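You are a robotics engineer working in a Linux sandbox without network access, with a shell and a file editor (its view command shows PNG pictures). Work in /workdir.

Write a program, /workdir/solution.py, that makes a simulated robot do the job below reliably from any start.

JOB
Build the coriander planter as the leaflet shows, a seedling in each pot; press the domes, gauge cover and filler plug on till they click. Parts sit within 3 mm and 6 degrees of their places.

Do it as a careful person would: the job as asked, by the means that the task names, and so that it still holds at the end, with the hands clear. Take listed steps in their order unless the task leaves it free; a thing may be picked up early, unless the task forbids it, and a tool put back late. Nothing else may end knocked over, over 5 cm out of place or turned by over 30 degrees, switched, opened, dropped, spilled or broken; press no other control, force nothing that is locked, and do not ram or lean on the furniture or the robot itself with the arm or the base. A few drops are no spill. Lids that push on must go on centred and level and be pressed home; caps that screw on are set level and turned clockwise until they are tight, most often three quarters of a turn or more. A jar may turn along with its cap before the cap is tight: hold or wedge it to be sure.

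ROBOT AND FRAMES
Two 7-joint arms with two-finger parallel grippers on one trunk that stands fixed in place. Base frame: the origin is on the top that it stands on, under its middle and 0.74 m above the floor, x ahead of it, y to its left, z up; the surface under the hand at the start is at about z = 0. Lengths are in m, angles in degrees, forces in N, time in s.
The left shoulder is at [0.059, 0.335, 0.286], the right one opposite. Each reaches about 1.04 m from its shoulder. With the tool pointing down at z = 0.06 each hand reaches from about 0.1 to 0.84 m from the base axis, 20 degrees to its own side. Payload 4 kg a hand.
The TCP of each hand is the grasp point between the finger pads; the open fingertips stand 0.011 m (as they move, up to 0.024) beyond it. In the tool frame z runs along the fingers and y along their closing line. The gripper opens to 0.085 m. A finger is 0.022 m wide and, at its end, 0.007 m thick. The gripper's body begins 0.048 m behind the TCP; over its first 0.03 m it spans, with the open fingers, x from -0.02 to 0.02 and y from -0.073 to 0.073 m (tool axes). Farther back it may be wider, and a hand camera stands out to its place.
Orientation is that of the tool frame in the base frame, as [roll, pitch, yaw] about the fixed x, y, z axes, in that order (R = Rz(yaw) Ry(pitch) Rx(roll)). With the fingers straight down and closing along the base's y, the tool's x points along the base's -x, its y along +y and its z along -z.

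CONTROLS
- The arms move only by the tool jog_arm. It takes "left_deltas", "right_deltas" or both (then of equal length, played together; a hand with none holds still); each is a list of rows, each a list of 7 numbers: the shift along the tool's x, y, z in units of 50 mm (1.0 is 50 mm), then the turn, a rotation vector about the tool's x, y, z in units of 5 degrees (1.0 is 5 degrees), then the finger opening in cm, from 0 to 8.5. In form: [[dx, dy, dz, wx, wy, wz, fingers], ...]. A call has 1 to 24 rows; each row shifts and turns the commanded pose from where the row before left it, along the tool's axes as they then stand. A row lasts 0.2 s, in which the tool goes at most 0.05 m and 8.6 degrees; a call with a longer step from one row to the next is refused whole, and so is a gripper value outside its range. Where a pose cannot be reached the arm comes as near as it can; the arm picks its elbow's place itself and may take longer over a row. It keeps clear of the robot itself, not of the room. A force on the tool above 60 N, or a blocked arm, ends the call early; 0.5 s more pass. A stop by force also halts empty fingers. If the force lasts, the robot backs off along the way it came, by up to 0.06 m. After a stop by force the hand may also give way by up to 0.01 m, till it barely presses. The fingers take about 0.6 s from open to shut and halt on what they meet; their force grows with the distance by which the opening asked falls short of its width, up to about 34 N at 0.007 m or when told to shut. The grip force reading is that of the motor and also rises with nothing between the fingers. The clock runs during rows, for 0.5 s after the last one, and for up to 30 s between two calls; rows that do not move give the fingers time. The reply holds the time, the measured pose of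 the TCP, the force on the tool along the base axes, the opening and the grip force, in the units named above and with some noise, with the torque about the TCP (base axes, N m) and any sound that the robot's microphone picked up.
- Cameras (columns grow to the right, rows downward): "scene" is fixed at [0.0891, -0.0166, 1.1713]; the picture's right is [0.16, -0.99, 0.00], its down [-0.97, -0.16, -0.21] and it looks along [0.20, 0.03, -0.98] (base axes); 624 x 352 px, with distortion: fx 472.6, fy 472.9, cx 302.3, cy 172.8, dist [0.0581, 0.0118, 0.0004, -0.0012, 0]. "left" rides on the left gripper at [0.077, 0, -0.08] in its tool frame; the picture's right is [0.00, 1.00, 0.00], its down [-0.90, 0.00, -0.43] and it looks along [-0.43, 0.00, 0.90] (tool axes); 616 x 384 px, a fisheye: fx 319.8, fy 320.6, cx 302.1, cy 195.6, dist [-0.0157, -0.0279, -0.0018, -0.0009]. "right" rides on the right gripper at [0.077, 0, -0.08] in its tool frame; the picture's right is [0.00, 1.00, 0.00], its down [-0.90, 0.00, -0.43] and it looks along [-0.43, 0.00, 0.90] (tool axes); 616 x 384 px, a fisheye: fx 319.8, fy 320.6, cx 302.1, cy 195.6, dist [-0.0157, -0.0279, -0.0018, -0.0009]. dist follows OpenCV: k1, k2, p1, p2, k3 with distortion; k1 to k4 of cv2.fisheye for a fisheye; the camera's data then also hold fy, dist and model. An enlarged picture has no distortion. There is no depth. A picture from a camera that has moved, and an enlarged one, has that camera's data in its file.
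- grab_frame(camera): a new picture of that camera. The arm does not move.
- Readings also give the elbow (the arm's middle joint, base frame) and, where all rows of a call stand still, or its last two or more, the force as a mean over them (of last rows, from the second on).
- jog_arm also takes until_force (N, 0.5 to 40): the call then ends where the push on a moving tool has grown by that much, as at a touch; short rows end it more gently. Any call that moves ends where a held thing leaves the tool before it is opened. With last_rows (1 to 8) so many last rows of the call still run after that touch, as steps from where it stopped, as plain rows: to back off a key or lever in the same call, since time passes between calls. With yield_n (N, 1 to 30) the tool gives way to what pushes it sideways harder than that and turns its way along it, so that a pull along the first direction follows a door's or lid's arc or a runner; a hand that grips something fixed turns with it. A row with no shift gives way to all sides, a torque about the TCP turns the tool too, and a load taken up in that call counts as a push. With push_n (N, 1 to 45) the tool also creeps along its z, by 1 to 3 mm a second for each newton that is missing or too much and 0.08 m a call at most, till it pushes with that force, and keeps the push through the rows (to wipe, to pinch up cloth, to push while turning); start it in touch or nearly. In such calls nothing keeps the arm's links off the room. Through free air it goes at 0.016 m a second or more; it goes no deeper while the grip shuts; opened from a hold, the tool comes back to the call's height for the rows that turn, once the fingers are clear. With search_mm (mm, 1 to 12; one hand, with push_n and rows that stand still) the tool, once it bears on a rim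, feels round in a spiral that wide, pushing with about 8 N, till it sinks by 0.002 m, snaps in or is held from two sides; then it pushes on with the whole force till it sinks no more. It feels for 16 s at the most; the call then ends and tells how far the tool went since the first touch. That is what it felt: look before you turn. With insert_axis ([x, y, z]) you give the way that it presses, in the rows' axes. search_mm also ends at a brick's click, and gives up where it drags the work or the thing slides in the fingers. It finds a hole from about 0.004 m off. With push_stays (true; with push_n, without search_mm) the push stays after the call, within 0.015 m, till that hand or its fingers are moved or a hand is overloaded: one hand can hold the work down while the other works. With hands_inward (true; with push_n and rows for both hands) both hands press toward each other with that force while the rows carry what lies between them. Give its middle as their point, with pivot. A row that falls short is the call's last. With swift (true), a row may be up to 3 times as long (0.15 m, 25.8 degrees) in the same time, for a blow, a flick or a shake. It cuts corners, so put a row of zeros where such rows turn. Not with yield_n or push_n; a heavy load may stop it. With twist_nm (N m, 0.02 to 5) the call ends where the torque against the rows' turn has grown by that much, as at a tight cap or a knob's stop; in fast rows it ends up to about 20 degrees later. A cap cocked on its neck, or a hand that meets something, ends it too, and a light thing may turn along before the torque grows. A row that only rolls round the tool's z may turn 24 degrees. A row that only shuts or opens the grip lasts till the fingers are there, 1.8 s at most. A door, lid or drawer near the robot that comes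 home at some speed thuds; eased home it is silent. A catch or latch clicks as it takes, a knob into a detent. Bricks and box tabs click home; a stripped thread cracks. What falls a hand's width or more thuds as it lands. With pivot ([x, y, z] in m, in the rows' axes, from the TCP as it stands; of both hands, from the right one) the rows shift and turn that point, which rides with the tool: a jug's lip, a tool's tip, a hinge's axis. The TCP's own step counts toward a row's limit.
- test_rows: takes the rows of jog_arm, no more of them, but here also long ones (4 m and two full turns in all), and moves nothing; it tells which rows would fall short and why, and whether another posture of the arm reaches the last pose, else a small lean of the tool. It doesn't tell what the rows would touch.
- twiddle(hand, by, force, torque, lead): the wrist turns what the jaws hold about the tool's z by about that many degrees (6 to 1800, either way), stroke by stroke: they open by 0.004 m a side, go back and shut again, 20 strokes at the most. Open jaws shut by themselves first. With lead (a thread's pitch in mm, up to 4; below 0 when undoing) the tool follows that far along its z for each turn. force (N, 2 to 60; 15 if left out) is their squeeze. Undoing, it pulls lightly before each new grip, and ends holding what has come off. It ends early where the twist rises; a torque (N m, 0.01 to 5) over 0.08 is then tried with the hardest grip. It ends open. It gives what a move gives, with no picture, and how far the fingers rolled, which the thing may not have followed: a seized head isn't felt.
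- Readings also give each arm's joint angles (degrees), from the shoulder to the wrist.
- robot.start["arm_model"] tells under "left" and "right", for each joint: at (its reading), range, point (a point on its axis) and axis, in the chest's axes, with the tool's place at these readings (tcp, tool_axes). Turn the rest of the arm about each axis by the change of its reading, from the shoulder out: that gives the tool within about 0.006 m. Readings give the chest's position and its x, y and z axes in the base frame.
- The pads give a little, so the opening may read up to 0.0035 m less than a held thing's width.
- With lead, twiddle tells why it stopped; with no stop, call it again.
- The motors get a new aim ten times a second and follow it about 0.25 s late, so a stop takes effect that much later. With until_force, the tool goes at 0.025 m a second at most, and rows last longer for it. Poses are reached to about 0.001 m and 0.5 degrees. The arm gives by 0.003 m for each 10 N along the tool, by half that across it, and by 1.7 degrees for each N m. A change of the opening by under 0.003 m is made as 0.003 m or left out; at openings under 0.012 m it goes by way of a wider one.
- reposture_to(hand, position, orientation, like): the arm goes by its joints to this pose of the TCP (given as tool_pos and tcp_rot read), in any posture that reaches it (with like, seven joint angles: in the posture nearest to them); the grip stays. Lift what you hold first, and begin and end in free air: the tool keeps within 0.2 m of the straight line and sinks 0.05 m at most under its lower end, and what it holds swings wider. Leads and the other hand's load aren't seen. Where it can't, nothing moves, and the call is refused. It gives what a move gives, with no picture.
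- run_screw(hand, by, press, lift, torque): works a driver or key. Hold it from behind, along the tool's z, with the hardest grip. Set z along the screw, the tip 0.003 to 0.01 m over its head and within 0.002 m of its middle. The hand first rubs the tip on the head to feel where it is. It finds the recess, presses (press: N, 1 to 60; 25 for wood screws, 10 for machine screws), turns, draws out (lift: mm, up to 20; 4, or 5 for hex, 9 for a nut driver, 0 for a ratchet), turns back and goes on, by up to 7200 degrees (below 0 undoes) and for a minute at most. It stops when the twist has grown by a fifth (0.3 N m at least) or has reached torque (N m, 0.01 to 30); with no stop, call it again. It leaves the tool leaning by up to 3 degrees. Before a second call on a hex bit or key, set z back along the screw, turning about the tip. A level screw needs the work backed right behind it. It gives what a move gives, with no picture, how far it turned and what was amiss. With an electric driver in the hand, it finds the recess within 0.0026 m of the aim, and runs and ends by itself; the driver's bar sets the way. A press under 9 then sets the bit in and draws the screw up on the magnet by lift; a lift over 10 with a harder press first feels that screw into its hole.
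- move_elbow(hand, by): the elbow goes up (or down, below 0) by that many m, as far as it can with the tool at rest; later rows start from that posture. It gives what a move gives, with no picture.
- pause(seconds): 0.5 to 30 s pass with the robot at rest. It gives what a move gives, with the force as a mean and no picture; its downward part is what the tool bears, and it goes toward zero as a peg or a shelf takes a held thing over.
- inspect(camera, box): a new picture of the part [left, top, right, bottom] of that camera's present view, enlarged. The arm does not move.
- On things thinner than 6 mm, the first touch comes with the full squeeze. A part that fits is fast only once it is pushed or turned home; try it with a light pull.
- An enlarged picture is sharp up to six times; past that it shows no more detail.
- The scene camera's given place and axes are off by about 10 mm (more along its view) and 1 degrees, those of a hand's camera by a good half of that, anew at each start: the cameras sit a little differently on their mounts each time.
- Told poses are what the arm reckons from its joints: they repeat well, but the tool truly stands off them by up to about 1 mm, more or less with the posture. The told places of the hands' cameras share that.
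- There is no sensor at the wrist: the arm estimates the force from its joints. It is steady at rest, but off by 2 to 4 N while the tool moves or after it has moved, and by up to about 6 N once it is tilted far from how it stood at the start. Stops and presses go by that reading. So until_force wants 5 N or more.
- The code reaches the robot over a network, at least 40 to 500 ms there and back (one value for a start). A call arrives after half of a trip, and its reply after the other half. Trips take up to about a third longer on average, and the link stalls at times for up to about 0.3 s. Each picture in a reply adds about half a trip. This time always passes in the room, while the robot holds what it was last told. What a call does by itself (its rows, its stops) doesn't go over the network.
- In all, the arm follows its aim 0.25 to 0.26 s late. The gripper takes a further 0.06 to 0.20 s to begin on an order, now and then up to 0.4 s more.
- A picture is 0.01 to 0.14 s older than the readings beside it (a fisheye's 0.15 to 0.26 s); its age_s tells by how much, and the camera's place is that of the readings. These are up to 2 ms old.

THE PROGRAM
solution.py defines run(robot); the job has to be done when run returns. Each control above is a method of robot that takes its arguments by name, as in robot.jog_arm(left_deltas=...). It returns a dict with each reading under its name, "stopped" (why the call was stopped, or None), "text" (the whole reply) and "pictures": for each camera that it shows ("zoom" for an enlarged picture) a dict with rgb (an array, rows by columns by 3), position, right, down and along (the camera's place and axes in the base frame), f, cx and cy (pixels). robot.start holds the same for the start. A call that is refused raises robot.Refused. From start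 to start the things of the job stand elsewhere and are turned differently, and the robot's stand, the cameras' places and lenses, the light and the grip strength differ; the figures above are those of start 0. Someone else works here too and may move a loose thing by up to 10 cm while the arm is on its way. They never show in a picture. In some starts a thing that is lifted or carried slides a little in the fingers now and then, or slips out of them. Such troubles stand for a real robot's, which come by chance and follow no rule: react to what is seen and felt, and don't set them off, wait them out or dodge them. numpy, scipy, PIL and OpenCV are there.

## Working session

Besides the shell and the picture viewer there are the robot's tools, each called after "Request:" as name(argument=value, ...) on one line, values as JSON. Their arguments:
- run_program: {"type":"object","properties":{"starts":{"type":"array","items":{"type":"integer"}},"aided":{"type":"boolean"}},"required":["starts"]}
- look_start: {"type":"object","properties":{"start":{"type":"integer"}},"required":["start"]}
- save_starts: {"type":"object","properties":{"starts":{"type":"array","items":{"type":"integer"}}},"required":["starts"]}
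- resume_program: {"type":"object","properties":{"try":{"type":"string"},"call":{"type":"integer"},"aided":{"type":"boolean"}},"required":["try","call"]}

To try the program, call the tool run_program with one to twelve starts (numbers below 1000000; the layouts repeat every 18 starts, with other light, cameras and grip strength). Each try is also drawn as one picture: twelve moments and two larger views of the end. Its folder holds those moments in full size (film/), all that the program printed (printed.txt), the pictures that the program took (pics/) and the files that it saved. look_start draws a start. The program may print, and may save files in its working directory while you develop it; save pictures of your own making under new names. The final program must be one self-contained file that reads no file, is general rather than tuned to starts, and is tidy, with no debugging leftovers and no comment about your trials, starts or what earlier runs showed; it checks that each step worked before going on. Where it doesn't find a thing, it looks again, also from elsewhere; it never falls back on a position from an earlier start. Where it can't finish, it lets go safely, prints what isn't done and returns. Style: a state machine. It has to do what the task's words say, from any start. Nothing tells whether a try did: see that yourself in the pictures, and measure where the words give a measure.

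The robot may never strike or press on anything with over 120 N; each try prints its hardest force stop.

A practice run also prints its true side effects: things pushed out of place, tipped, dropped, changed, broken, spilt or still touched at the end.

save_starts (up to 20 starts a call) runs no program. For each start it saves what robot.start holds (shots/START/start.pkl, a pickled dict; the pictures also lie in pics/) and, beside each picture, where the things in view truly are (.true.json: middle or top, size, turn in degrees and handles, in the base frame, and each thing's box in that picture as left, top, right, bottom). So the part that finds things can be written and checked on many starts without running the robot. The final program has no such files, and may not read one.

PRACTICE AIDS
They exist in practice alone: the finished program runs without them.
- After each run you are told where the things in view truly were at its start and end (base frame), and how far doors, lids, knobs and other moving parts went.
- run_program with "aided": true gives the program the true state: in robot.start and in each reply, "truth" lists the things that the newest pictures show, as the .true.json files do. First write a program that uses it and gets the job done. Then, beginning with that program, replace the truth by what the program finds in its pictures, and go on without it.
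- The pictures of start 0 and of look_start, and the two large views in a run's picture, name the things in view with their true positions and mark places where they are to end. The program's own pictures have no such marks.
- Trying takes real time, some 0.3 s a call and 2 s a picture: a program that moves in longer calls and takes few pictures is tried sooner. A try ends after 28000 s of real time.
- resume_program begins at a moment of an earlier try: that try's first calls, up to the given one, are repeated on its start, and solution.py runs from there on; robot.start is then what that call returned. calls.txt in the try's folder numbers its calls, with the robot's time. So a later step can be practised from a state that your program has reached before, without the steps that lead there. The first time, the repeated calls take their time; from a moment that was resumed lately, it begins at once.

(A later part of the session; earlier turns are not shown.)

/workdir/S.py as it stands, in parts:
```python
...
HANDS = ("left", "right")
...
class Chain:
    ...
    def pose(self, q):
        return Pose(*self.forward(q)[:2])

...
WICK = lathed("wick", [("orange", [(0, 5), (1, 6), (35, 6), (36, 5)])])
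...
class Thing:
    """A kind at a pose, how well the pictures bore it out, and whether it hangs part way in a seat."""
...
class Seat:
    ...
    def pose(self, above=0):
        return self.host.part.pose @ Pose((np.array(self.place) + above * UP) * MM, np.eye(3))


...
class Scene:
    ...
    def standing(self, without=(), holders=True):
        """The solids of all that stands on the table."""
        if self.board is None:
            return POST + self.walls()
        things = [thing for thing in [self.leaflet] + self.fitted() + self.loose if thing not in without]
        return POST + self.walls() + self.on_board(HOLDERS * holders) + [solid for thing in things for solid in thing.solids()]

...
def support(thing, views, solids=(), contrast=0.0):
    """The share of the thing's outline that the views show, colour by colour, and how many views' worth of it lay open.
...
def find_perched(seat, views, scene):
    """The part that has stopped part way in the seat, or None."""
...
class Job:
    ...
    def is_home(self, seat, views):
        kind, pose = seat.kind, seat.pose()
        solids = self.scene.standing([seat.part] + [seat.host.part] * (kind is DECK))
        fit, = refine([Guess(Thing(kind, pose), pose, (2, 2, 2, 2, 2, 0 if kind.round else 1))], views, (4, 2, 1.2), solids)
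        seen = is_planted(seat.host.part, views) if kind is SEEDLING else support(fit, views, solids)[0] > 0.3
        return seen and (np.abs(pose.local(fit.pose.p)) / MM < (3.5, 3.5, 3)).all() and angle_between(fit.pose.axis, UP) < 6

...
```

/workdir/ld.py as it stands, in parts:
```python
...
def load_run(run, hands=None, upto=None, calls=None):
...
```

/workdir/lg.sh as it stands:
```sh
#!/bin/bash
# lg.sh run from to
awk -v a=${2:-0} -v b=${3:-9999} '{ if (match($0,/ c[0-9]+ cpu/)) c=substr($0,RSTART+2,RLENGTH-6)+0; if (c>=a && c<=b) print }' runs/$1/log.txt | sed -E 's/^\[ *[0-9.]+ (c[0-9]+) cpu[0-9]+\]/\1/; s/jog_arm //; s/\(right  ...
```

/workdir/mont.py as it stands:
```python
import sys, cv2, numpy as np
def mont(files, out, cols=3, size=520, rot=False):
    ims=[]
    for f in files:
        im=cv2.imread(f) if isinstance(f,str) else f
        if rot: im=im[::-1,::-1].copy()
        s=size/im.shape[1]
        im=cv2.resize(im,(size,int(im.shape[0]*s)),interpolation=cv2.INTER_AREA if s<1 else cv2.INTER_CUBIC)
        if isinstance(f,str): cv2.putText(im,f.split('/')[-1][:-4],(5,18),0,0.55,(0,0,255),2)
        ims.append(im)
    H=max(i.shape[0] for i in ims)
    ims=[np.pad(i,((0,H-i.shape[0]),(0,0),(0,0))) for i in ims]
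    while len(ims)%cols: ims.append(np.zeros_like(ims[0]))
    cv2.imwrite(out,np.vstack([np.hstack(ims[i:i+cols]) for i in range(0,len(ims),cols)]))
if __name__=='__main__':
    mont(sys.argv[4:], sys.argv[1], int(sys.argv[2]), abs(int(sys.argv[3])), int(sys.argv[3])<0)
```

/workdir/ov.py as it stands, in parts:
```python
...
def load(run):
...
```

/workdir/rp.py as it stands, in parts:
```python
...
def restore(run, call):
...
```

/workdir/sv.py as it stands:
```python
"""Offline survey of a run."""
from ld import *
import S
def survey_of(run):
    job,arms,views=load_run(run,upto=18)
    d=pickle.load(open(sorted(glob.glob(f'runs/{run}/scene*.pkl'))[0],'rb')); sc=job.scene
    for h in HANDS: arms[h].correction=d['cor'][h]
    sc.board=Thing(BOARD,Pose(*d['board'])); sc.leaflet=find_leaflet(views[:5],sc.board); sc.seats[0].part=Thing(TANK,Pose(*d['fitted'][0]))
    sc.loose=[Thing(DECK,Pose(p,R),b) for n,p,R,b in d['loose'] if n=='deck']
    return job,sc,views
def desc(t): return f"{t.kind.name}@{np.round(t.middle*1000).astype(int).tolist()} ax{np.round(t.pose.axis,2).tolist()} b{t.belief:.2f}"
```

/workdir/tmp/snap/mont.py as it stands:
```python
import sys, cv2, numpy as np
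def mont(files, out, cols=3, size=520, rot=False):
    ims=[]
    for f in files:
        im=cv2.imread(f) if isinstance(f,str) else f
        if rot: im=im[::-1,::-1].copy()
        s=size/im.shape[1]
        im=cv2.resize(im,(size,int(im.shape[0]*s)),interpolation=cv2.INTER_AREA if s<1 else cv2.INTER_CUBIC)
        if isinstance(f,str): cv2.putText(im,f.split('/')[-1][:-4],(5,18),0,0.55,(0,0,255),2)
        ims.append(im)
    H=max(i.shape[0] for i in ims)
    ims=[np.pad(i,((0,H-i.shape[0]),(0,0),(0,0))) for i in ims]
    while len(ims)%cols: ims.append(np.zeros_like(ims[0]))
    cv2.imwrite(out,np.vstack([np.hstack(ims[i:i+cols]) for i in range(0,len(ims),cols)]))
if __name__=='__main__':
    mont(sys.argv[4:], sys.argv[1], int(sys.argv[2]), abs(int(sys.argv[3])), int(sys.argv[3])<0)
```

Request:
run_program(starts=[110,122,109,120])

```text
start 110: the program ran to its end; ended at 558 s after 292 calls; force stops 0; side effects: none; picture: runs/029_start110/film.png
truly, at the start (base frame, m): planter deck middle [0.405, -0.035, 0.028], turned -90.0 degrees; clay wick middle [0.296, -0.289, 0.03], turned 11.0 degrees; plant pot middle [0.08, 0.231, 0.023], turned -116.0 degrees; coriander seedling middle [0.235, 0.236, 0.059], turned -127.0 degrees; clay wick middle [0.251, -0.399, 0.03], turned -24.0 degrees; plant pot middle [0.463, 0.448, 0.023], turned -4.0 degrees; coriander seedling middle [0.227, 0.312, 0.059], turned -76.0 degrees; clay wick middle [0.306, -0.332, 0.03], turned -90.0 degrees; plant pot middle [0.351, 0.225, 0.038], turned -90.0 degrees; coriander seedling middle [0.277, 0.18, 0.059], turned 176.0 degrees; clay wick middle [0.293, -0.37, 0.03], turned -34.0 degrees; plant pot middle [0.472, 0.238, 0.038], turned -167.0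 degrees; coriander seedling middle [0.386, 0.384, 0.059], turned -33.0 degrees; gauge float middle [0.22, -0.42, 0.067], turned -90.0 degrees; plant dome middle [0.229, -0.277, 0.038], turned 134.0 degrees; plant dome middle [0.089, -0.469, 0.026], turned -152.0 degrees
truly, at the end (base frame, m): planter deck middle [0.24, -0.035, 0.09], turned -90.0 degrees; clay wick middle [0.24, 0.025, 0.036], turned -45.0 degrees; plant pot middle [0.08, 0.231, 0.023], turned -116.0 degrees; coriander seedling middle [0.235, 0.236, 0.059], turned -127.0 degrees; clay wick middle [0.24, -0.108, 0.036], turned 113.0 degrees; plant pot middle [0.463, 0.448, 0.023], turned -4.0 degrees; coriander seedling middle [0.227, 0.312, 0.059], turned -76.0 degrees; clay wick middle [0.239, 0.091, 0.036], turned 8.0 degrees; plant pot middle [0.351, 0.225, 0.038], turned -90.0 degrees; coriander seedling middle [0.277, 0.18, 0.059], turned 176.0 degrees; clay wick middle [0.24, -0.04, 0.036], turned -23.0 degrees; plant pot middle [0.472, 0.238, 0.038], turned -167.0 degrees; coriander seedling middle [0.386, 0.384, 0.059], turned -33.0 degrees; gauge float middle [0.22, -0.42, 0.067], turned -90.0 degrees; plant dome middle [0.229, -0.277, 0.038], turned 134.0 degrees; plant dome middle [0.089, -0.469, 0.026], turned -152.0 degrees
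insert: the left hand lost its part
insert: the right hand lost its part
approach: the tank is not in view
approach: the tank is not in view
approach: the tank is not in view
approach: the tank is not in view
approach: the tank is not in view
approach: the tank is not in view
approach: the tank is not in view
approach: the tank is not in view
approach: the tank is not in view
approach: the tank is not in view
approach: the tank is not in view
approach: the tank is not in view
approach: the tank is not in view
approach: the tank is not in view
approach: the tank is not in view
Not fitted: deck, float, filler plug, gauge cover, pot, pot, pot, pot, seedling, seedling, seedling, seedling, dome, dome, dome, dome

start 122: the program ran to its end; ended at 1962 s after 1005 calls; force stops 0; side effects: none; picture: runs/029_start122/film.png
truly, at the start (base frame, m): planter deck middle [0.455, 0.015, 0.028], turned -90.0 degrees; clay wick middle [0.392, -0.225, 0.03], turned 143.0 degrees; plant pot middle [0.134, 0.392, 0.023], turned -90.0 degrees; coriander seedling middle [0.503, 0.264, 0.059], turned 77.0 degrees; clay wick middle [0.17, -0.052, 0.018], turned -107.0 degrees; plant pot middle [0.194, 0.256, 0.038], turned -118.0 degrees; coriander seedling middle [0.445, 0.224, 0.059], turned 10.0 degrees; clay wick middle [0.158, -0.163, 0.006], turned 85.0 degrees; plant pot middle [0.524, 0.396, 0.038], turned 100.0 degrees; coriander seedling middle [0.404, 0.452, 0.047], turned -77.0 degrees; clay wick middle [0.381, -0.383, 0.03], turned -39.0 degrees; plant pot middle [0.399, 0.365, 0.038], turned 74.0 degrees; coriander seedling middle [0.341, 0.233, 0.059], turned -87.0 degrees; gauge float middle [0.27, -0.37, 0.067], turned -90.0 degrees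; plant dome middle [0.165, -0.402, 0.033], turned 96.0 degrees; plant dome middle [0.174, -0.235, 0.034], turned -95.0 degrees
truly, at the end (base frame, m): planter deck middle [0.29, 0.016, 0.09], turned -90.0 degrees; clay wick middle [0.291, 0.009, 0.036], turned -160.0 degrees; plant pot middle [0.29, -0.055, 0.077], turned 113.0 degrees; coriander seedling middle [0.29, 0.077, 0.102], turned 23.0 degrees; clay wick middle [0.289, 0.076, 0.036], turned -136.0 degrees; plant pot middle [0.291, 0.01, 0.077], turned -111.0 degrees; coriander seedling middle [0.292, 0.143, 0.102], turned -14.0 degrees; clay wick middle [0.29, -0.057, 0.036], turned -167.0 degrees; plant pot middle [0.291, 0.141, 0.077], turned 58.0 degrees; coriander seedling middle [0.29, -0.056, 0.102], turned 150.0 degrees; clay wick middle [0.289, 0.141, 0.036], turned 96.0 degrees; plant pot middle [0.291, 0.075, 0.077], turned -3.0 degrees; coriander seedling middle [0.289, 0.01, 0.102], turned -126.0 degrees; gauge float middle [0.314, -0.121, 0.073], turned -65.0 degrees; plant dome middle [0.291, 0.141, 0.13], turned 59.0 degrees; plant dome middle [0.29, -0.055, 0.13], turned 156.0 degrees
insert: the right hand lost its part
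insert: the wick does not land
reach: the left arm finds no way to the wick
insert: the left hand lost its part
approach: the tank is not in view
insert: the right hand lost its part
insert: the right hand lost its part
insert: the filler plug sits askew in the fingers
insert: the right hand lost its part
insert: the left hand lost its part
insert: the left hand lost its part
insert: the right hand lost its part
insert: the right hand lost its part
The planter is built.

start 109: the program ran to its end; ended at 856 s after 390 calls; force stops 0; side effects: none; picture: runs/029_start109/film.png
truly, at the start (base frame, m): planter deck middle [0.418, 0.062, 0.028], turned -89.0 degrees; clay wick middle [0.179, -0.342, 0.018], turned 144.0 degrees; plant pot middle [0.144, 0.215, 0.023], turned -89.0 degrees; coriander seedling middle [0.238, 0.306, 0.059], turned -148.0 degrees; clay wick middle [0.226, -0.38, 0.03], turned 32.0 degrees; plant pot middle [0.496, 0.396, 0.038], turned 92.0 degrees; coriander seedling middle [0.287, 0.506, 0.018], turned 12.0 degrees; clay wick middle [0.308, -0.333, 0.03], turned 159.0 degrees; plant pot middle [0.17, 0.328, 0.026], turned 177.0 degrees; coriander seedling middle [0.518, 0.307, 0.059], turned -39.0 degrees; clay wick middle [0.372, -0.291, 0.03], turned 0.0 degrees; plant pot middle [0.439, 0.3, 0.038], turned -32.0 degrees; coriander seedling middle [0.366, 0.419, 0.059], turned 4.0 degrees; gauge float middle [0.27, -0.37, 0.067], turned -90.0 degrees; plant dome middle [0.216, -0.212, 0.038], turned -141.0 degrees; plant dome middle [0.313, -0.244, 0.038], turned -105.0 degrees
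truly, at the end (base frame, m): planter deck middle [0.418, 0.062, 0.028], turned -89.0 degrees; clay wick middle [0.15, 0.066, 0.018], turned 143.0 degrees; plant pot middle [0.144, 0.215, 0.023], turned -89.0 degrees; coriander seedling middle [0.238, 0.306, 0.059], turned -148.0 degrees; clay wick middle [0.226, -0.38, 0.03], turned 32.0 degrees; plant pot middle [0.496, 0.396, 0.038], turned 92.0 degrees; coriander seedling middle [0.287, 0.506, 0.018], turned 12.0 degrees; clay wick middle [0.29, 0.075, 0.036], turned -105.0 degrees; plant pot middle [0.17, 0.328, 0.026], turned 177.0 degrees; coriander seedling middle [0.518, 0.307, 0.059], turned -40.0 degrees; clay wick middle [0.29, 0.141, 0.036], turned 18.0 degrees; plant pot middle [0.439, 0.3, 0.038], turned -32.0 degrees; coriander seedling middle [0.366, 0.419, 0.059], turned 4.0 degrees; gauge float middle [0.27, -0.37, 0.067], turned -90.0 degrees; plant dome middle [0.216, -0.212, 0.038], turned -141.0 degrees; plant dome middle [0.313, -0.244, 0.038], turned -105.0 degrees
insert: the right hand lost its part
carry: something is in the way of the wick
carry: the right arm finds no clear way
carry: the right arm finds no clear way
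carry: the right arm finds no clear way
carry: the right arm finds no clear way
carry: the right arm finds no clear way
carry: the right arm finds no clear way
carry: the right arm finds no clear way
carry: the right arm finds no clear way
carry: the right arm finds no clear way
carry: the right arm finds no clear way
carry: the right arm finds no clear way
carry: the right arm finds no clear way
carry: the right arm finds no clear way
Not fitted: wick, wick, wick, deck, float, filler plug, gauge cover, pot, pot, pot, pot, seedling, seedling, seedling, seedling, dome, dome, dome, dome

start 120: the program ran to its end; ended at 2118 s after 1029 calls; force stops 0; side effects: none; picture: runs/029_start120/film.png
truly, at the start (base frame, m): planter deck middle [0.437, 0.045, 0.028], turned 84.0 degrees; clay wick middle [0.401, -0.31, 0.03], turned 138.0 degrees; plant pot middle [0.138, 0.304, 0.023], turned 114.0 degrees; coriander seedling middle [0.474, 0.288, 0.059], turned 13.0 degrees; clay wick middle [0.223, -0.377, 0.03], turned -140.0 degrees; plant pot middle [0.134, 0.196, 0.023], turned -88.0 degrees; coriander seedling middle [0.397, 0.451, 0.047], turned -85.0 degrees; clay wick middle [0.206, -0.309, 0.03], turned 47.0 degrees; plant pot middle [0.313, 0.258, 0.038], turned 52.0 degrees; coriander seedling middle [0.401, 0.37, 0.059], turned -90.0 degrees; clay wick middle [0.289, -0.335, 0.03], turned 108.0 degrees; plant pot middle [0.314, 0.402, 0.038], turned 106.0 degrees; coriander seedling middle [0.598, 0.326, 0.018], turned 68.0 degrees; gauge float middle [0.27, -0.37, 0.067], turned -90.0 degrees; plant dome middle [0.199, -0.247, 0.038], turned 46.0 degrees; plant dome middle [0.394, -0.238, 0.038], turned 80.0 degrees
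truly, at the end (base frame, m): planter deck middle [0.288, 0.016, 0.09], turned -90.0 degrees; clay wick middle [0.287, 0.143, 0.036], turned 167.0 degrees; plant pot middle [0.286, -0.057, 0.077], turned 18.0 degrees; coriander seedling middle [0.285, 0.14, 0.102], turned -33.0 degrees; clay wick middle [0.289, -0.056, 0.036], turned 173.0 degrees; plant pot middle [0.288, 0.011, 0.077], turned -107.0 degrees; coriander seedling middle [0.287, 0.009, 0.102], turned 167.0 degrees; clay wick middle [0.288, 0.077, 0.036], turned 89.0 degrees; plant pot middle [0.286, 0.141, 0.077], turned 43.0 degrees; coriander seedling middle [0.288, 0.074, 0.102], turned 178.0 degrees; clay wick middle [0.288, 0.01, 0.036], turned 120.0 degrees; plant pot middle [0.288, 0.075, 0.077], turned 57.0 degrees; coriander seedling middle [0.286, -0.058, 0.102], turned 38.0 degrees; gauge float middle [0.314, -0.12, 0.073], turned -6.0 degrees; plant dome middle [0.286, -0.057, 0.13], turned -120.0 degrees; plant dome middle [0.288, 0.011, 0.13], turned 171.0 degrees
insert: the left hand lost its part
insert: the left hand lost its part
insert: the right hand lost its part
choose: no float can be taken
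insert: the left hand lost its part
press: the filler plug does not click
insert: the left hand lost its part
insert: the left hand lost its part
insert: the left hand lost its part
insert: the right hand lost its part
insert: the right hand lost its part
grasp: the dome is not where it was seen
The planter is built.
```

```bash
cd /workdir; cat tmp/pt_a.txt | cut -c1-330; F='elbow off\|CHOOSE\|GRASP\|reposture_to\|RECOVER\|{} \|until_force'; W=170 ./lg.sh 029_start109 70 150 | grep -v "$F" | head -60
```

```text
The planter is built.
layout 026_start116: robot 1216s calls 545 rep 15 elbow 0 cpu 285s setbacks 0 | wiR0.1 wiR1.2 wiR~4.1 wiR0.0 wiL~5.6 wiL0.0 deR0.0 flR~4.0 flR0.0 fiR~0.0 fiL0.0 gaR~4.7 gaR0.0 poL0.0 poL0.0 poR0.0 poR~10.2 poR~4.0 poR0.0 seR0.0 seL0.0 seR~4.0 seR0.0 seL~4.0 seL0.0 doR~5.4 doR0.0 doR~5.7 doR0.0 doR~8.8 doR~4.2 doR0.0 doR~9.0 doR~
The planter is built.
layout 026_start125: robot 1210s calls 535 rep 17 elbow 0 cpu 453s setbacks 0 | wiR0.0 wiR1.0 wiL~5.4 wiL0.0 wiR~8.0 wiR~4.0 wiR0.0 deR0.0 flR0.0 fiR0.6 gaR~9.8 gaR~4.2 gaR0.0 poL0.0 poL0.0 poR0.0 poL~4.1 poL0.0 seL0.0 seR~4.7 seR0.0 seL~4.0 seL0.0 seL~4.0 seL0.0 doR0.0 doR~4.2 doR0.0 doR~8.0 doR~4.3 doR0.0 doR~10.5 doR~4.2 doR0
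  missing dome
The planter is built.
layout 026_start136: robot 1211s calls 545 rep 20 elbow 0 cpu 184s setbacks 0 | wiR0.0 wiR0.0 wiR~4.1 wiR0.0 wiR~5.7 wiR~4.0 wiL0.0 deL0.3 flR0.0 fiR~8.0 fiR~4.5 fiL0.0 gaR~6.7 gaR0.0 poL0.0 poL0.0 poR0.0 poR~10.4 poR~4.3 poR0.0 seL0.0 seL0.0 seR0.0 seL~12.0 seL~4.1 seL0.0 doR~4.0 doR0.0 doR~5.0 doR0.0 doR~4.7 doR0.0
The planter is built.
layout 026_start109: robot 1116s calls 458 rep 35 elbow 0 cpu 183s setbacks 0 | wiR0.6 wiR0.3 wiR~4.3 wiR0.0 wiL~4.9 wiL0.0 deL0.0 flR0.0 fiR0.0 gaR~5.9 gaL0.0 poL0.0 poL0.0 poL~5.5 poL0.0 poL~5.0 poL0.0 seL0.0 seL0.0 seR0.0 seL~4.0 seL0.0 doR0.0 doR~4.7 doR0.0 doL~4.7 doR0.0 doL~6.4 doL0.0
The planter is built.
layout 026_start112: robot 1048s calls 462 rep 13 elbow 1 cpu 146s setbacks 0 | wiR0.2 wiR0.2 wiL0.2 doR~0.0 wiR~5.3 wiR0.0 deR0.0 flR0.0 fiR0.0 gaR~8.0 gaR~4.2 gaR0.0 poL0.0 poL0.0 poL0.0 poL~9.5 poL~4.5 poL0.0 seL0.0 seL0.0 seL0.0 seL~8.2 seL~4.0 seL0.0 doR0.0 doR0.0 doR~4.0 doR0.0 doR~4.3 doR0.0
The planter is built.
layout 026_start119: robot 1197s calls 537 rep 13 elbow 0 cpu 189s setbacks 0 | wiR0.1 wiR0.0 wiL~4.3 wiL0.0 flR~0.0 wiR~4.2 wiR0.0 deR0.0 flR0.0 fiR0.3 gaR~8.2 gaR~4.0 gaL0.0 poL0.0 poL0.0 poR0.0 poR~10.5 poR~4.5 poL0.0 seL0.0 seL0.0 seL~4.0 seL0.0 seR~8.6 seR~4.8 seL0.0 doR~4.7 doR0.0 doR~5.3 doR0.0 doR~5.2 doR0.0 doR~7.7 doL0
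c72 aim wick@[308, -333, 29] ax[-0.0, 0.0, 1.0] b0.90 all 0.94 close 0.92/1.2 
c76 shut 11.6 29.7
c77 held wick@[308, -333, 29] ax[-0.0, 0.0, 1.0] b0.90 gap 11.6 w 12.0 open 28.0 cost 0.9 tilt 0 slant 0 foot [0.0, -0.0, 45.5] ax [-0. 0. -1.]
c77 CARRY right 
c79 seat [290.2, 75.7, 18.0] yaw -89.87 b0.75
c80 in hand foot [0.6, 0.1, 45.9] ax [ 0.002 0. -1. ] b0.93 
c82 DROP wick 19 [-1.8, 2.6, 0.0]
c91 APPROACH right wick@[180, -341, 18] ax[0.0, 0.0, 1.0] b0.95
c95 REACH right wick@[180, -342, 18] ax[0.0, 0.0, 1.0] b0.91
c99 aim wick@[180, -341, 17] ax[-0.0, -0.0, 1.0] b0.91 all 0.93 close 0.93/1.2 
c103 shut 12.0 30.4
c104 held wick@[180, -341, 17] ax[-0.0, -0.0, 1.0] b0.91 gap 12.0 w 12.0 open 22.0 cost 5.0 tilt 45 slant 45 foot [-21.1, 0.0, 34.6] ax [ 0.707 0. -0.707]
c104 RESET right 
c106 in hand foot [-22.1, 0.3, 35.7] ax [ 0.71 0. -0.704] b0.93 
c108 let go [350.3, -432.1, -1.7] rel seat [507.9, 59.0, -19.7] 
c110 APPROACH right wick@[350, -432, 18] ax[-0.0, -0.0, 1.0] b1.00
c116 REACH right wick@[350, -433, 18] ax[-0.0, 0.0, 1.0] b0.92
c119 aim wick@[350, -432, 18] ax[-0.0, 0.0, 1.0] b0.92 all 0.93 close 0.93/1.2 
c123 shut 11.6 29.9
c125 held wick@[350, -432, 18] ax[-0.0, 0.0, 1.0] b0.92 gap 11.6 w 12.0 open 28.0 cost 0.0 tilt 0 slant 0 foot [-0.0, -0.0, 45.5] ax [-0. 0. -1.]
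c125 CARRY right 
c128 seat [290.8, 75.9, 18.0] yaw -89.87 b0.71
c129 in hand foot [1.0, 0.0, 46.2] ax [ 0.012 0.001 -1. ] b0.68 
c135 SETBACK carry something is in the way of the wick
c136 RESET right 
c138 in hand foot [0.4, 0.6, 46.1] ax [ 0.012 -0.002 -1. ] b0.93 
c140 let go [150.4, 68.0, -1.1] rel seat [7.6, -140.4, -19.1] 
c142 APPROACH right wick@[150, 68, 18] ax[0.0, 0.0, 1.0] b1.00
c146 REACH right wick@[150, 69, 18] ax[0.0, -0.0, 1.0] b0.91
c148 aim wick@[150, 69, 18] ax[0.0, 0.0, 1.0] b0.91 all 0.93 close 0.93/1.2 
```

```bash
cd /workdir && F='elbow off\|CHOOSE\|GRASP\|reposture_to\|RECOVER\|{} \|until_force\|shut\|in hand\|INSERT\|CARRY\|seat \['; for r in 122 120; do echo == $r; W=150 ./lg.sh 029_start$r | grep -v "$F" | awk '/DROP/{p=1} p{print} /check .* ok/{p=0}' | grep -v "VERIFY\|let go\|RESET\|push_n" | cut -c1-130; done | head -150
```

```text
== 122
c78 DROP wick 19 [3.1, -1.6, 0.0]
c87 APPROACH right wick@[288, 75, 32] ax[0.07, 0.08, 0.99] b0.63
c87 REACH right wick@[288, 75, 32] ax[0.07, 0.08, 0.99] b0.63
c89 aim wick@[289, 75, 32] ax[0.07, 0.08, 0.99] b0.63 all 0.57 close 0.74/0.7 
c94 held wick@[289, 75, 32] ax[0.07, 0.08, 0.99] b0.63 gap 12.0 w 12.0 open 28.0 cost 0.9 tilt 6 slant 0 foot [-0.0, 0.0, 45.5] ax
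c101 AGAIN does not land -3.9
c105 AGAIN does not land -3.8
c109 AGAIN does not land -4.4
c109 SETBACK insert the wick does not land
c116 APPROACH right wick@[150, 126, 18] ax[-0.0, -0.0, 1.0] b1.00
c120 REACH right wick@[149, 125, 18] ax[-0.0, -0.0, 1.0] b0.92
c122 aim wick@[149, 125, 17] ax[-0.0, 0.0, 1.0] b0.92 all 0.96 close 0.93/1.2 
c127 held wick@[149, 125, 17] ax[-0.0, 0.0, 1.0] b0.92 gap 12.0 w 12.0 open 28.0 cost 0.0 tilt 0 slant 0 foot [-0.0, 0.0, 45.5] ax
c137 check wick [-0.7, -0.1, -0.9] tilt 0.5 b0.60/0.8 ok
c231 DROP deck 16 [-3.0, -2.9, 0.0]
c236 APPROACH left deck@[290, 16, 90] ax[-0.0, -0.0, 1.0] b1.00
c240 SETBACK approach the tank is not in view
c240 APPROACH left deck@[290, 16, 90] ax[-0.0, -0.0, 1.0] b1.00
c248 REACH left deck@[290, 16, 90] ax[-0.0, -0.0, 1.0] b1.00
c250 aim deck@[290, 16, 89] ax[-0.0, -0.0, 1.0] b1.00 all 0.83 close 0.68/0.8 
c255 held deck@[290, 16, 89] ax[-0.0, -0.0, 1.0] b1.00 gap 9.9 w 10.0 open 26.0 cost 0.9 tilt 0 slant 0 foot [0.0, 45.0, 38.5] ax 
c264 check deck [-1.1, 0.2, -1.0] tilt 0.5 b0.80/0.6 ok
c284 DROP float 86 [-1.5, 0.9, 0.0]
c291 APPROACH right float@[314, -122, 71] ax[-0.01, -0.01, 1.0] b0.53
c291 REACH right float@[314, -122, 71] ax[-0.01, -0.01, 1.0] b0.53
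c293 aim float@[313, -122, 72] ax[0.0, -0.01, 1.0] b0.53 all 0.54 close 0.62/0.3 
c298 held float@[313, -122, 72] ax[0.0, -0.01, 1.0] b0.53 gap 14.8 w 15.0 open 31.0 cost 1.5 tilt 0 slant 0 foot [-0.0, -0.0, 106.
c309 check float [0.0, -0.0, -0.3] tilt 0.3 b0.61/0.3 ok
c329 DROP filler plug 18 [2.4, 1.7, 0.0]
c338 APPROACH right filler plug@[266, -122, 92] ax[-0.27, 0.04, 0.96] b0.76
c338 REACH right filler plug@[266, -122, 92] ax[-0.27, 0.04, 0.96] b0.76
c340 aim filler plug@[266, -122, 93] ax[-0.33, 0.04, 0.94] b0.76 all 0.80 close 0.74/0.7 
c345 held filler plug@[266, -122, 93] ax[-0.33, 0.04, 0.94] b0.76 gap 29.5 w 29.4 open 45.4 cost 1.4 tilt 19 slant 0 foot [-0.0, 0
c352 PRESS right 
c358 AGAIN does not click -0.1
c362 PRESS right 
c368 AGAIN does not click 5.4
c370 SETBACK insert the filler plug sits askew in the fingers
c378 APPROACH right filler plug@[450, 6, 24] ax[-0.0, 0.0, 1.0] b1.00
c382 REACH right filler plug@[452, 1, 24] ax[-0.0, -0.0, 1.0] b0.88
c384 aim filler plug@[452, 0, 24] ax[0.0, -0.0, 1.0] b0.88 all 0.79 close 0.81/0.7 
c389 held filler plug@[452, 0, 24] ax[0.0, -0.0, 1.0] b0.88 gap 28.8 w 29.4 open 45.4 cost 0.0 tilt 0 slant 0 foot [-0.0, -0.0, 35
c398 PRESS right 
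c405 check filler plug [0.6, -0.7, -0.4] tilt 0.2 b0.86/0.7 ok
c448 DROP gauge cover 18 [3.5, 2.8, 0.0]
c457 APPROACH right gauge cover@[314, -122, 114] ax[-0.04, 0.03, 1.0] b0.64
c457 REACH right gauge cover@[314, -122, 114] ax[-0.04, 0.03, 1.0] b0.64
c463 aim gauge cover@[314, -122, 114] ax[-0.05, 0.05, 1.0] b0.64 all 0.62 close 0.58/1.0 
c468 held gauge cover@[314, -122, 114] ax[-0.05, 0.05, 1.0] b0.64 gap 29.3 w 29.3 open 45.3 cost 0.5 tilt 4 slant 0 foot [-0.0, 0.
c476 PRESS right 
c482 check gauge cover [-0.2, -0.0, 0.6] tilt 0.4 b0.53/1.0 ok
c524 DROP pot 44 [1.6, 2.1, 0.0]
c533 APPROACH left pot@[290, 77, 74] ax[-0.0, -0.01, 1.0] b0.86
c533 REACH left pot@[290, 77, 74] ax[-0.0, -0.01, 1.0] b0.86
c535 aim pot@[291, 77, 76] ax[-0.02, -0.01, 1.0] b0.86 all 0.64 close 0.68/0.8 
c540 held pot@[291, 77, 76] ax[-0.02, -0.01, 1.0] b0.86 gap 43.5 w 46.7 open 62.7 cost 1.0 tilt 1 slant 0 foot [-0.0, 0.0, 62.9] a
c550 check pot [-0.1, 0.1, -1.0] tilt 0.2 b0.76/0.8 ok
c670 DROP seedling 55 [-4.7, -1.2, 0.0]
c679 check seedling [0.8, 0.3, 81.8] tilt 0.4 b0.76/0.6 ok
c823 DROP dome 67 [-3.8, 2.6, 0.0]
c830 APPROACH right dome@[290, 75, 129] ax[0.0, 0.0, 1.0] b0.54
c830 REACH right dome@[290, 75, 129] ax[0.0, 0.0, 1.0] b0.54
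c832 aim dome@[290, 75, 129] ax[0.0, 0.0, 1.0] b0.54 all 0.61 close 0.70/0.8 
c837 held dome@[290, 75, 129] ax[0.0, 0.0, 1.0] b0.54 gap 52.4 w 53.0 open 69.0 cost 0.6 tilt 0 slant 0 foot [0.0, 0.0, 64.5] ax [
c845 PRESS right 
c852 check dome [-0.2, 0.4, 0.4] tilt 0.2 b0.60/0.8 ok
c900 DROP dome 19.2 [0.0, -2.8, 0.0]
c909 APPROACH right dome@[291, 10, 128] ax[-0.01, -0.0, 1.0] b0.57
c909 REACH right dome@[291, 10, 128] ax[-0.01, -0.0, 1.0] b0.57
c911 aim dome@[291, 10, 129] ax[-0.01, 0.0, 1.0] b0.57 all 0.62 close 0.60/0.6 
c916 held dome@[291, 10, 129] ax[-0.01, 0.0, 1.0] b0.57 gap 52.4 w 53.0 open 69.0 cost 0.6 tilt 0 slant 0 foot [-0.0, 0.0, 64.5] a
c924 PRESS right 
c930 check dome [0.6, 0.1, 0.5] tilt 0.2 b0.67/0.8 ok
== 120
c90 DROP wick 19 [-0.0, 3.1, 0.0]
c99 APPROACH left wick@[291, 75, 34] ax[-0.05, 0.05, 1.0] b0.57
c99 REACH left wick@[291, 75, 34] ax[-0.05, 0.05, 1.0] b0.57
c101 aim wick@[291, 75, 35] ax[-0.06, 0.03, 1.0] b0.57 all 0.61 close 0.69/0.8 
c106 held wick@[291, 75, 35] ax[-0.06, 0.03, 1.0] b0.57 gap 12.1 w 12.0 open 28.0 cost 0.6 tilt 4 slant 0 foot [-0.0, -0.0, 45.5] 
c116 check wick [-0.9, -0.0, -0.6] tilt 0.6 b0.46/0.8 ok
c204 DROP deck 16 [-4.2, 0.1, 0.0]
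c209 APPROACH left deck@[290, 15, 90] ax[0.0, 0.0, 1.0] b1.00
c217 REACH left deck@[287, 15, 90] ax[0.0, 0.0, 1.0] b1.00
c219 aim deck@[287, 15, 91] ax[0.0, 0.0, 1.0] b1.00 all 0.60 close 0.44/0.8 
c224 held deck@[287, 15, 91] ax[0.0, 0.0, 1.0] b1.00 gap 9.9 w 10.0 open 26.0 cost 0.6 tilt 0 slant 0 foot [0.0, 45.0, 38.5] ax [ 
c234 check deck [-2.5, -1.6, -0.4] tilt 0.5 b0.80/0.5 ok
c270 DROP float 86 [-0.7, 0.0, 0.0]
c281 SETBACK choose no float can be taken
c281 APPROACH right float@[313, -121, 71] ax[0.0, 0.01, 1.0] b0.52
c281 REACH right float@[313, -121, 71] ax[0.0, 0.01, 1.0] b0.52
c283 aim float@[313, -121, 72] ax[-0.0, 0.01, 1.0] b0.52 all 0.59 close 0.67/0.3 
c288 held float@[313, -121, 72] ax[-0.0, 0.01, 1.0] b0.52 gap 14.7 w 15.0 open 31.0 cost 1.4 tilt 0 slant 0 foot [0.0, 0.0, 106.5]
c299 check float [0.3, 0.4, -0.6] tilt 0.9 b0.59/0.3 ok
c316 DROP filler plug 18 [0.5, 0.8, 0.0]
c329 APPROACH right filler plug@[270, -125, 93] ax[0.08, -0.06, 1.0] b0.82
c329 REACH right filler plug@[270, -125, 93] ax[0.08, -0.06, 1.0] b0.82
c331 aim filler plug@[270, -126, 93] ax[0.06, -0.05, 1.0] b0.82 all 0.60 close 0.67/0.7 
c336 held filler plug@[270, -126, 93] ax[0.06, -0.05, 1.0] b0.82 gap 29.9 w 29.4 open 45.4 cost 0.8 tilt 5 slant 0 foot [0.0, 0.0,
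c343 PRESS right 
c350 AGAIN does not click -1.3
c354 PRESS right 
c358 AGAIN does not click 3.5
c362 PRESS right 
c366 AGAIN does not click 4.5
c366 SETBACK press the filler plug does not click
c373 APPROACH right filler plug@[450, -111, 24] ax[-0.0, -0.0, 1.0] b1.00
c377 REACH right filler plug@[443, -114, 24] ax[0.0, -0.0, 1.0] b0.75
c379 aim filler plug@[443, -114, 24] ax[-0.0, -0.0, 1.0] b0.75 all 0.80 close 0.87/0.7 
c384 held filler plug@[443, -114, 24] ax[-0.0, -0.0, 1.0] b0.75 gap 28.8 w 29.4 open 45.4 cost 0.0 tilt 0 slant 0 foot [0.0, -0.0,
c392 PRESS right 
c398 check filler plug [-0.4, -1.2, 0.2] tilt 0.2 b0.83/0.7 ok
c445 DROP gauge cover 50 [1.3, -0.8, 0.0]
c455 APPROACH right gauge cover@[312, -121, 112] ax[0.02, 0.04, 1.0] b0.57
c455 REACH right gauge cover@[312, -121, 112] ax[0.02, 0.04, 1.0] b0.57
c457 aim gauge cover@[312, -122, 112] ax[0.01, 0.05, 1.0] b0.57 all 0.48 close 0.36/1.0 
c462 held gauge cover@[312, -122, 112] ax[0.01, 0.05, 1.0] b0.57 gap 29.3 w 29.3 open 45.3 cost 0.9 tilt 3 slant 0 foot [0.0, -0.0
c470 PRESS right 
c477 check gauge cover [-0.7, 0.4, 0.8] tilt 0.5 b0.51/1.0 ok
c515 DROP pot 44 [-0.2, -1.1, 0.0]
c524 APPROACH left pot@[288, 75, 75] ax[0.0, -0.0, 1.0] b0.86
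c524 REACH left pot@[288, 75, 75] ax[0.0, -0.0, 1.0] b0.86
c526 aim pot@[288, 75, 76] ax[0.0, -0.01, 1.0] b0.86 all 0.81 close 0.73/0.8 
c531 held pot@[288, 75, 76] ax[0.0, -0.01, 1.0] b0.86 gap 43.6 w 46.7 open 62.7 cost 0.8 tilt 0 slant 0 foot [0.0, -0.0, 62.9] ax 
c541 check pot [0.2, -0.3, -0.5] tilt 0.2 b0.80/0.8 ok
c678 DROP seedling 55 [3.4, -3.2, 0.0]
c687 check seedling [-2.2, 0.1, 80.0] tilt 0.4 b0.73/0.5 ok
c861 DROP dome 67 [-2.2, 3.1, 0.0]
c868 APPROACH right dome@[287, 75, 131] ax[-0.01, 0.01, 1.0] b0.57
c868 REACH right dome@[287, 75, 131] ax[-0.01, 0.01, 1.0] b0.57
c870 aim dome@[287, 75, 130] ax[-0.01, 0.01, 1.0] b0.57 all 0.63 close 0.69/0.7 
c875 held dome@[287, 75, 130] ax[-0.01, 0.01, 1.0] b0.57 gap 51.7 w 53.0 open 69.0 cost 0.4 tilt 1 slant 0 foot [-0.0, 0.0, 64.5] 
c883 PRESS right 
c890 check dome [-0.1, 1.1, 0.4] tilt 0.5 b0.70/0.8 ok
c933 DROP dome 67 [2.0, 1.5, 0.0]
c940 APPROACH right dome@[288, 9, 128] ax[-0.01, 0.0, 1.0] b0.63
c940 REACH right dome@[288, 9, 128] ax[-0.01, 0.0, 1.0] b0.63
c942 aim dome@[289, 8, 129] ax[-0.0, 0.0, 1.0] b0.63 all 0.64 close 0.78/0.8 
c947 held dome@[289, 8, 129] ax[-0.0, 0.0, 1.0] b0.63 gap 51.3 w 53.0 open 69.0 cost 0.5 tilt 0 slant 0 foot [-0.0, -0.0, 64.5] ax
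c955 PRESS right 
c961 check dome [-1.1, 0.6, 0.8] tilt 0.5 b0.66/0.8 ok
```

```bash
cd /workdir && export OMP_NUM_THREADS=1 && cat > t77.py <<'E'
import sys, ld, rp, numpy as np, pickle, S
from S import *
from sv import desc
from mont import mont
from ov import draw
run='029_start109'
meta=pickle.load(open(f'runs/{run}/views.pkl','rb'))
print([(m['call'],m['state']) for m in meta if 80<m['call']<160])
job,arms,views=ld.load_run(run,calls=[m['call'] for m in meta if 83<m['call']<=91 or 130<m['call']<=135])
j,robot,m=rp.restore(run,views[0].meta['call'])
for h in HANDS: arms[h].correction=m['scene']['cor'][h]
S.LIKELY=-1
for vs in (views[:2],views[:1],views[1:2],views[2:4]):
    p=find_perched(j.seat,vs,j.scene); t=Thing(WICK,j.seat.pose())
    print(desc(p), j.is_home(j.seat,vs), support(t,vs,j.scene.standing()), support(t,vs,j.scene.standing(),0.42))
mont([v.rgb[:,:,::-1].copy() for v in views],'tmp/m.jpg',3,520)
j,robot,m=rp.restore(run,148); print([desc(t) for t in j.scene.loose if t.kind is WICK])
E
timeout 200 python3 t77.py
```

```text
[(89, 'RECOVER'), (91, 'RECOVER'), (93, 'APPROACH'), (95, 'APPROACH'), (99, 'GRASP'), (106, 'RESET'), (113, 'APPROACH'), (116, 'APPROACH'), (119, 'GRASP'), (128, 'CARRY'), (129, 'CARRY'), (133, 'CARRY'), (135, 'CARRY'), (138, 'RESET'), (144, 'APPROACH'), (146, 'APPROACH'), (148, 'GRASP'), (157, 'RESET')]
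wick@[290, 76, 22] ax[0.17, 0.04, 0.99] b0.59 True (np.float64(0.18028846153846154), 1.6) (np.float64(0.18028846153846154), 1.6)
wick@[292, 76, 32] ax[-0.17, 0.04, 0.98] b0.61 True (np.float64(0.30092592592592593), 0.8) (np.float64(0.30092592592592593), 0.8)
wick@[288, 76, 31] ax[0.05, 0.08, 1.0] b0.64 True (np.float64(0.046296296296296294), 0.8) (np.float64(0.046296296296296294), 0.8)
wick@[291, 75, 32] ax[-0.09, 0.12, 0.99] b0.80 True (np.float64(0.5649038461538461), 1.6) (np.float64(0.5649038461538461), 1.6)
['wick@[226, -381, 30] ax[0.0, -0.0, 1.0] b0.88', 'wick@[290, 75, 24] ax[0.09, -0.01, 1.0] b0.65', 'wick@[150, 69, 18] ax[0.0, -0.0, 1.0] b0.91']
```

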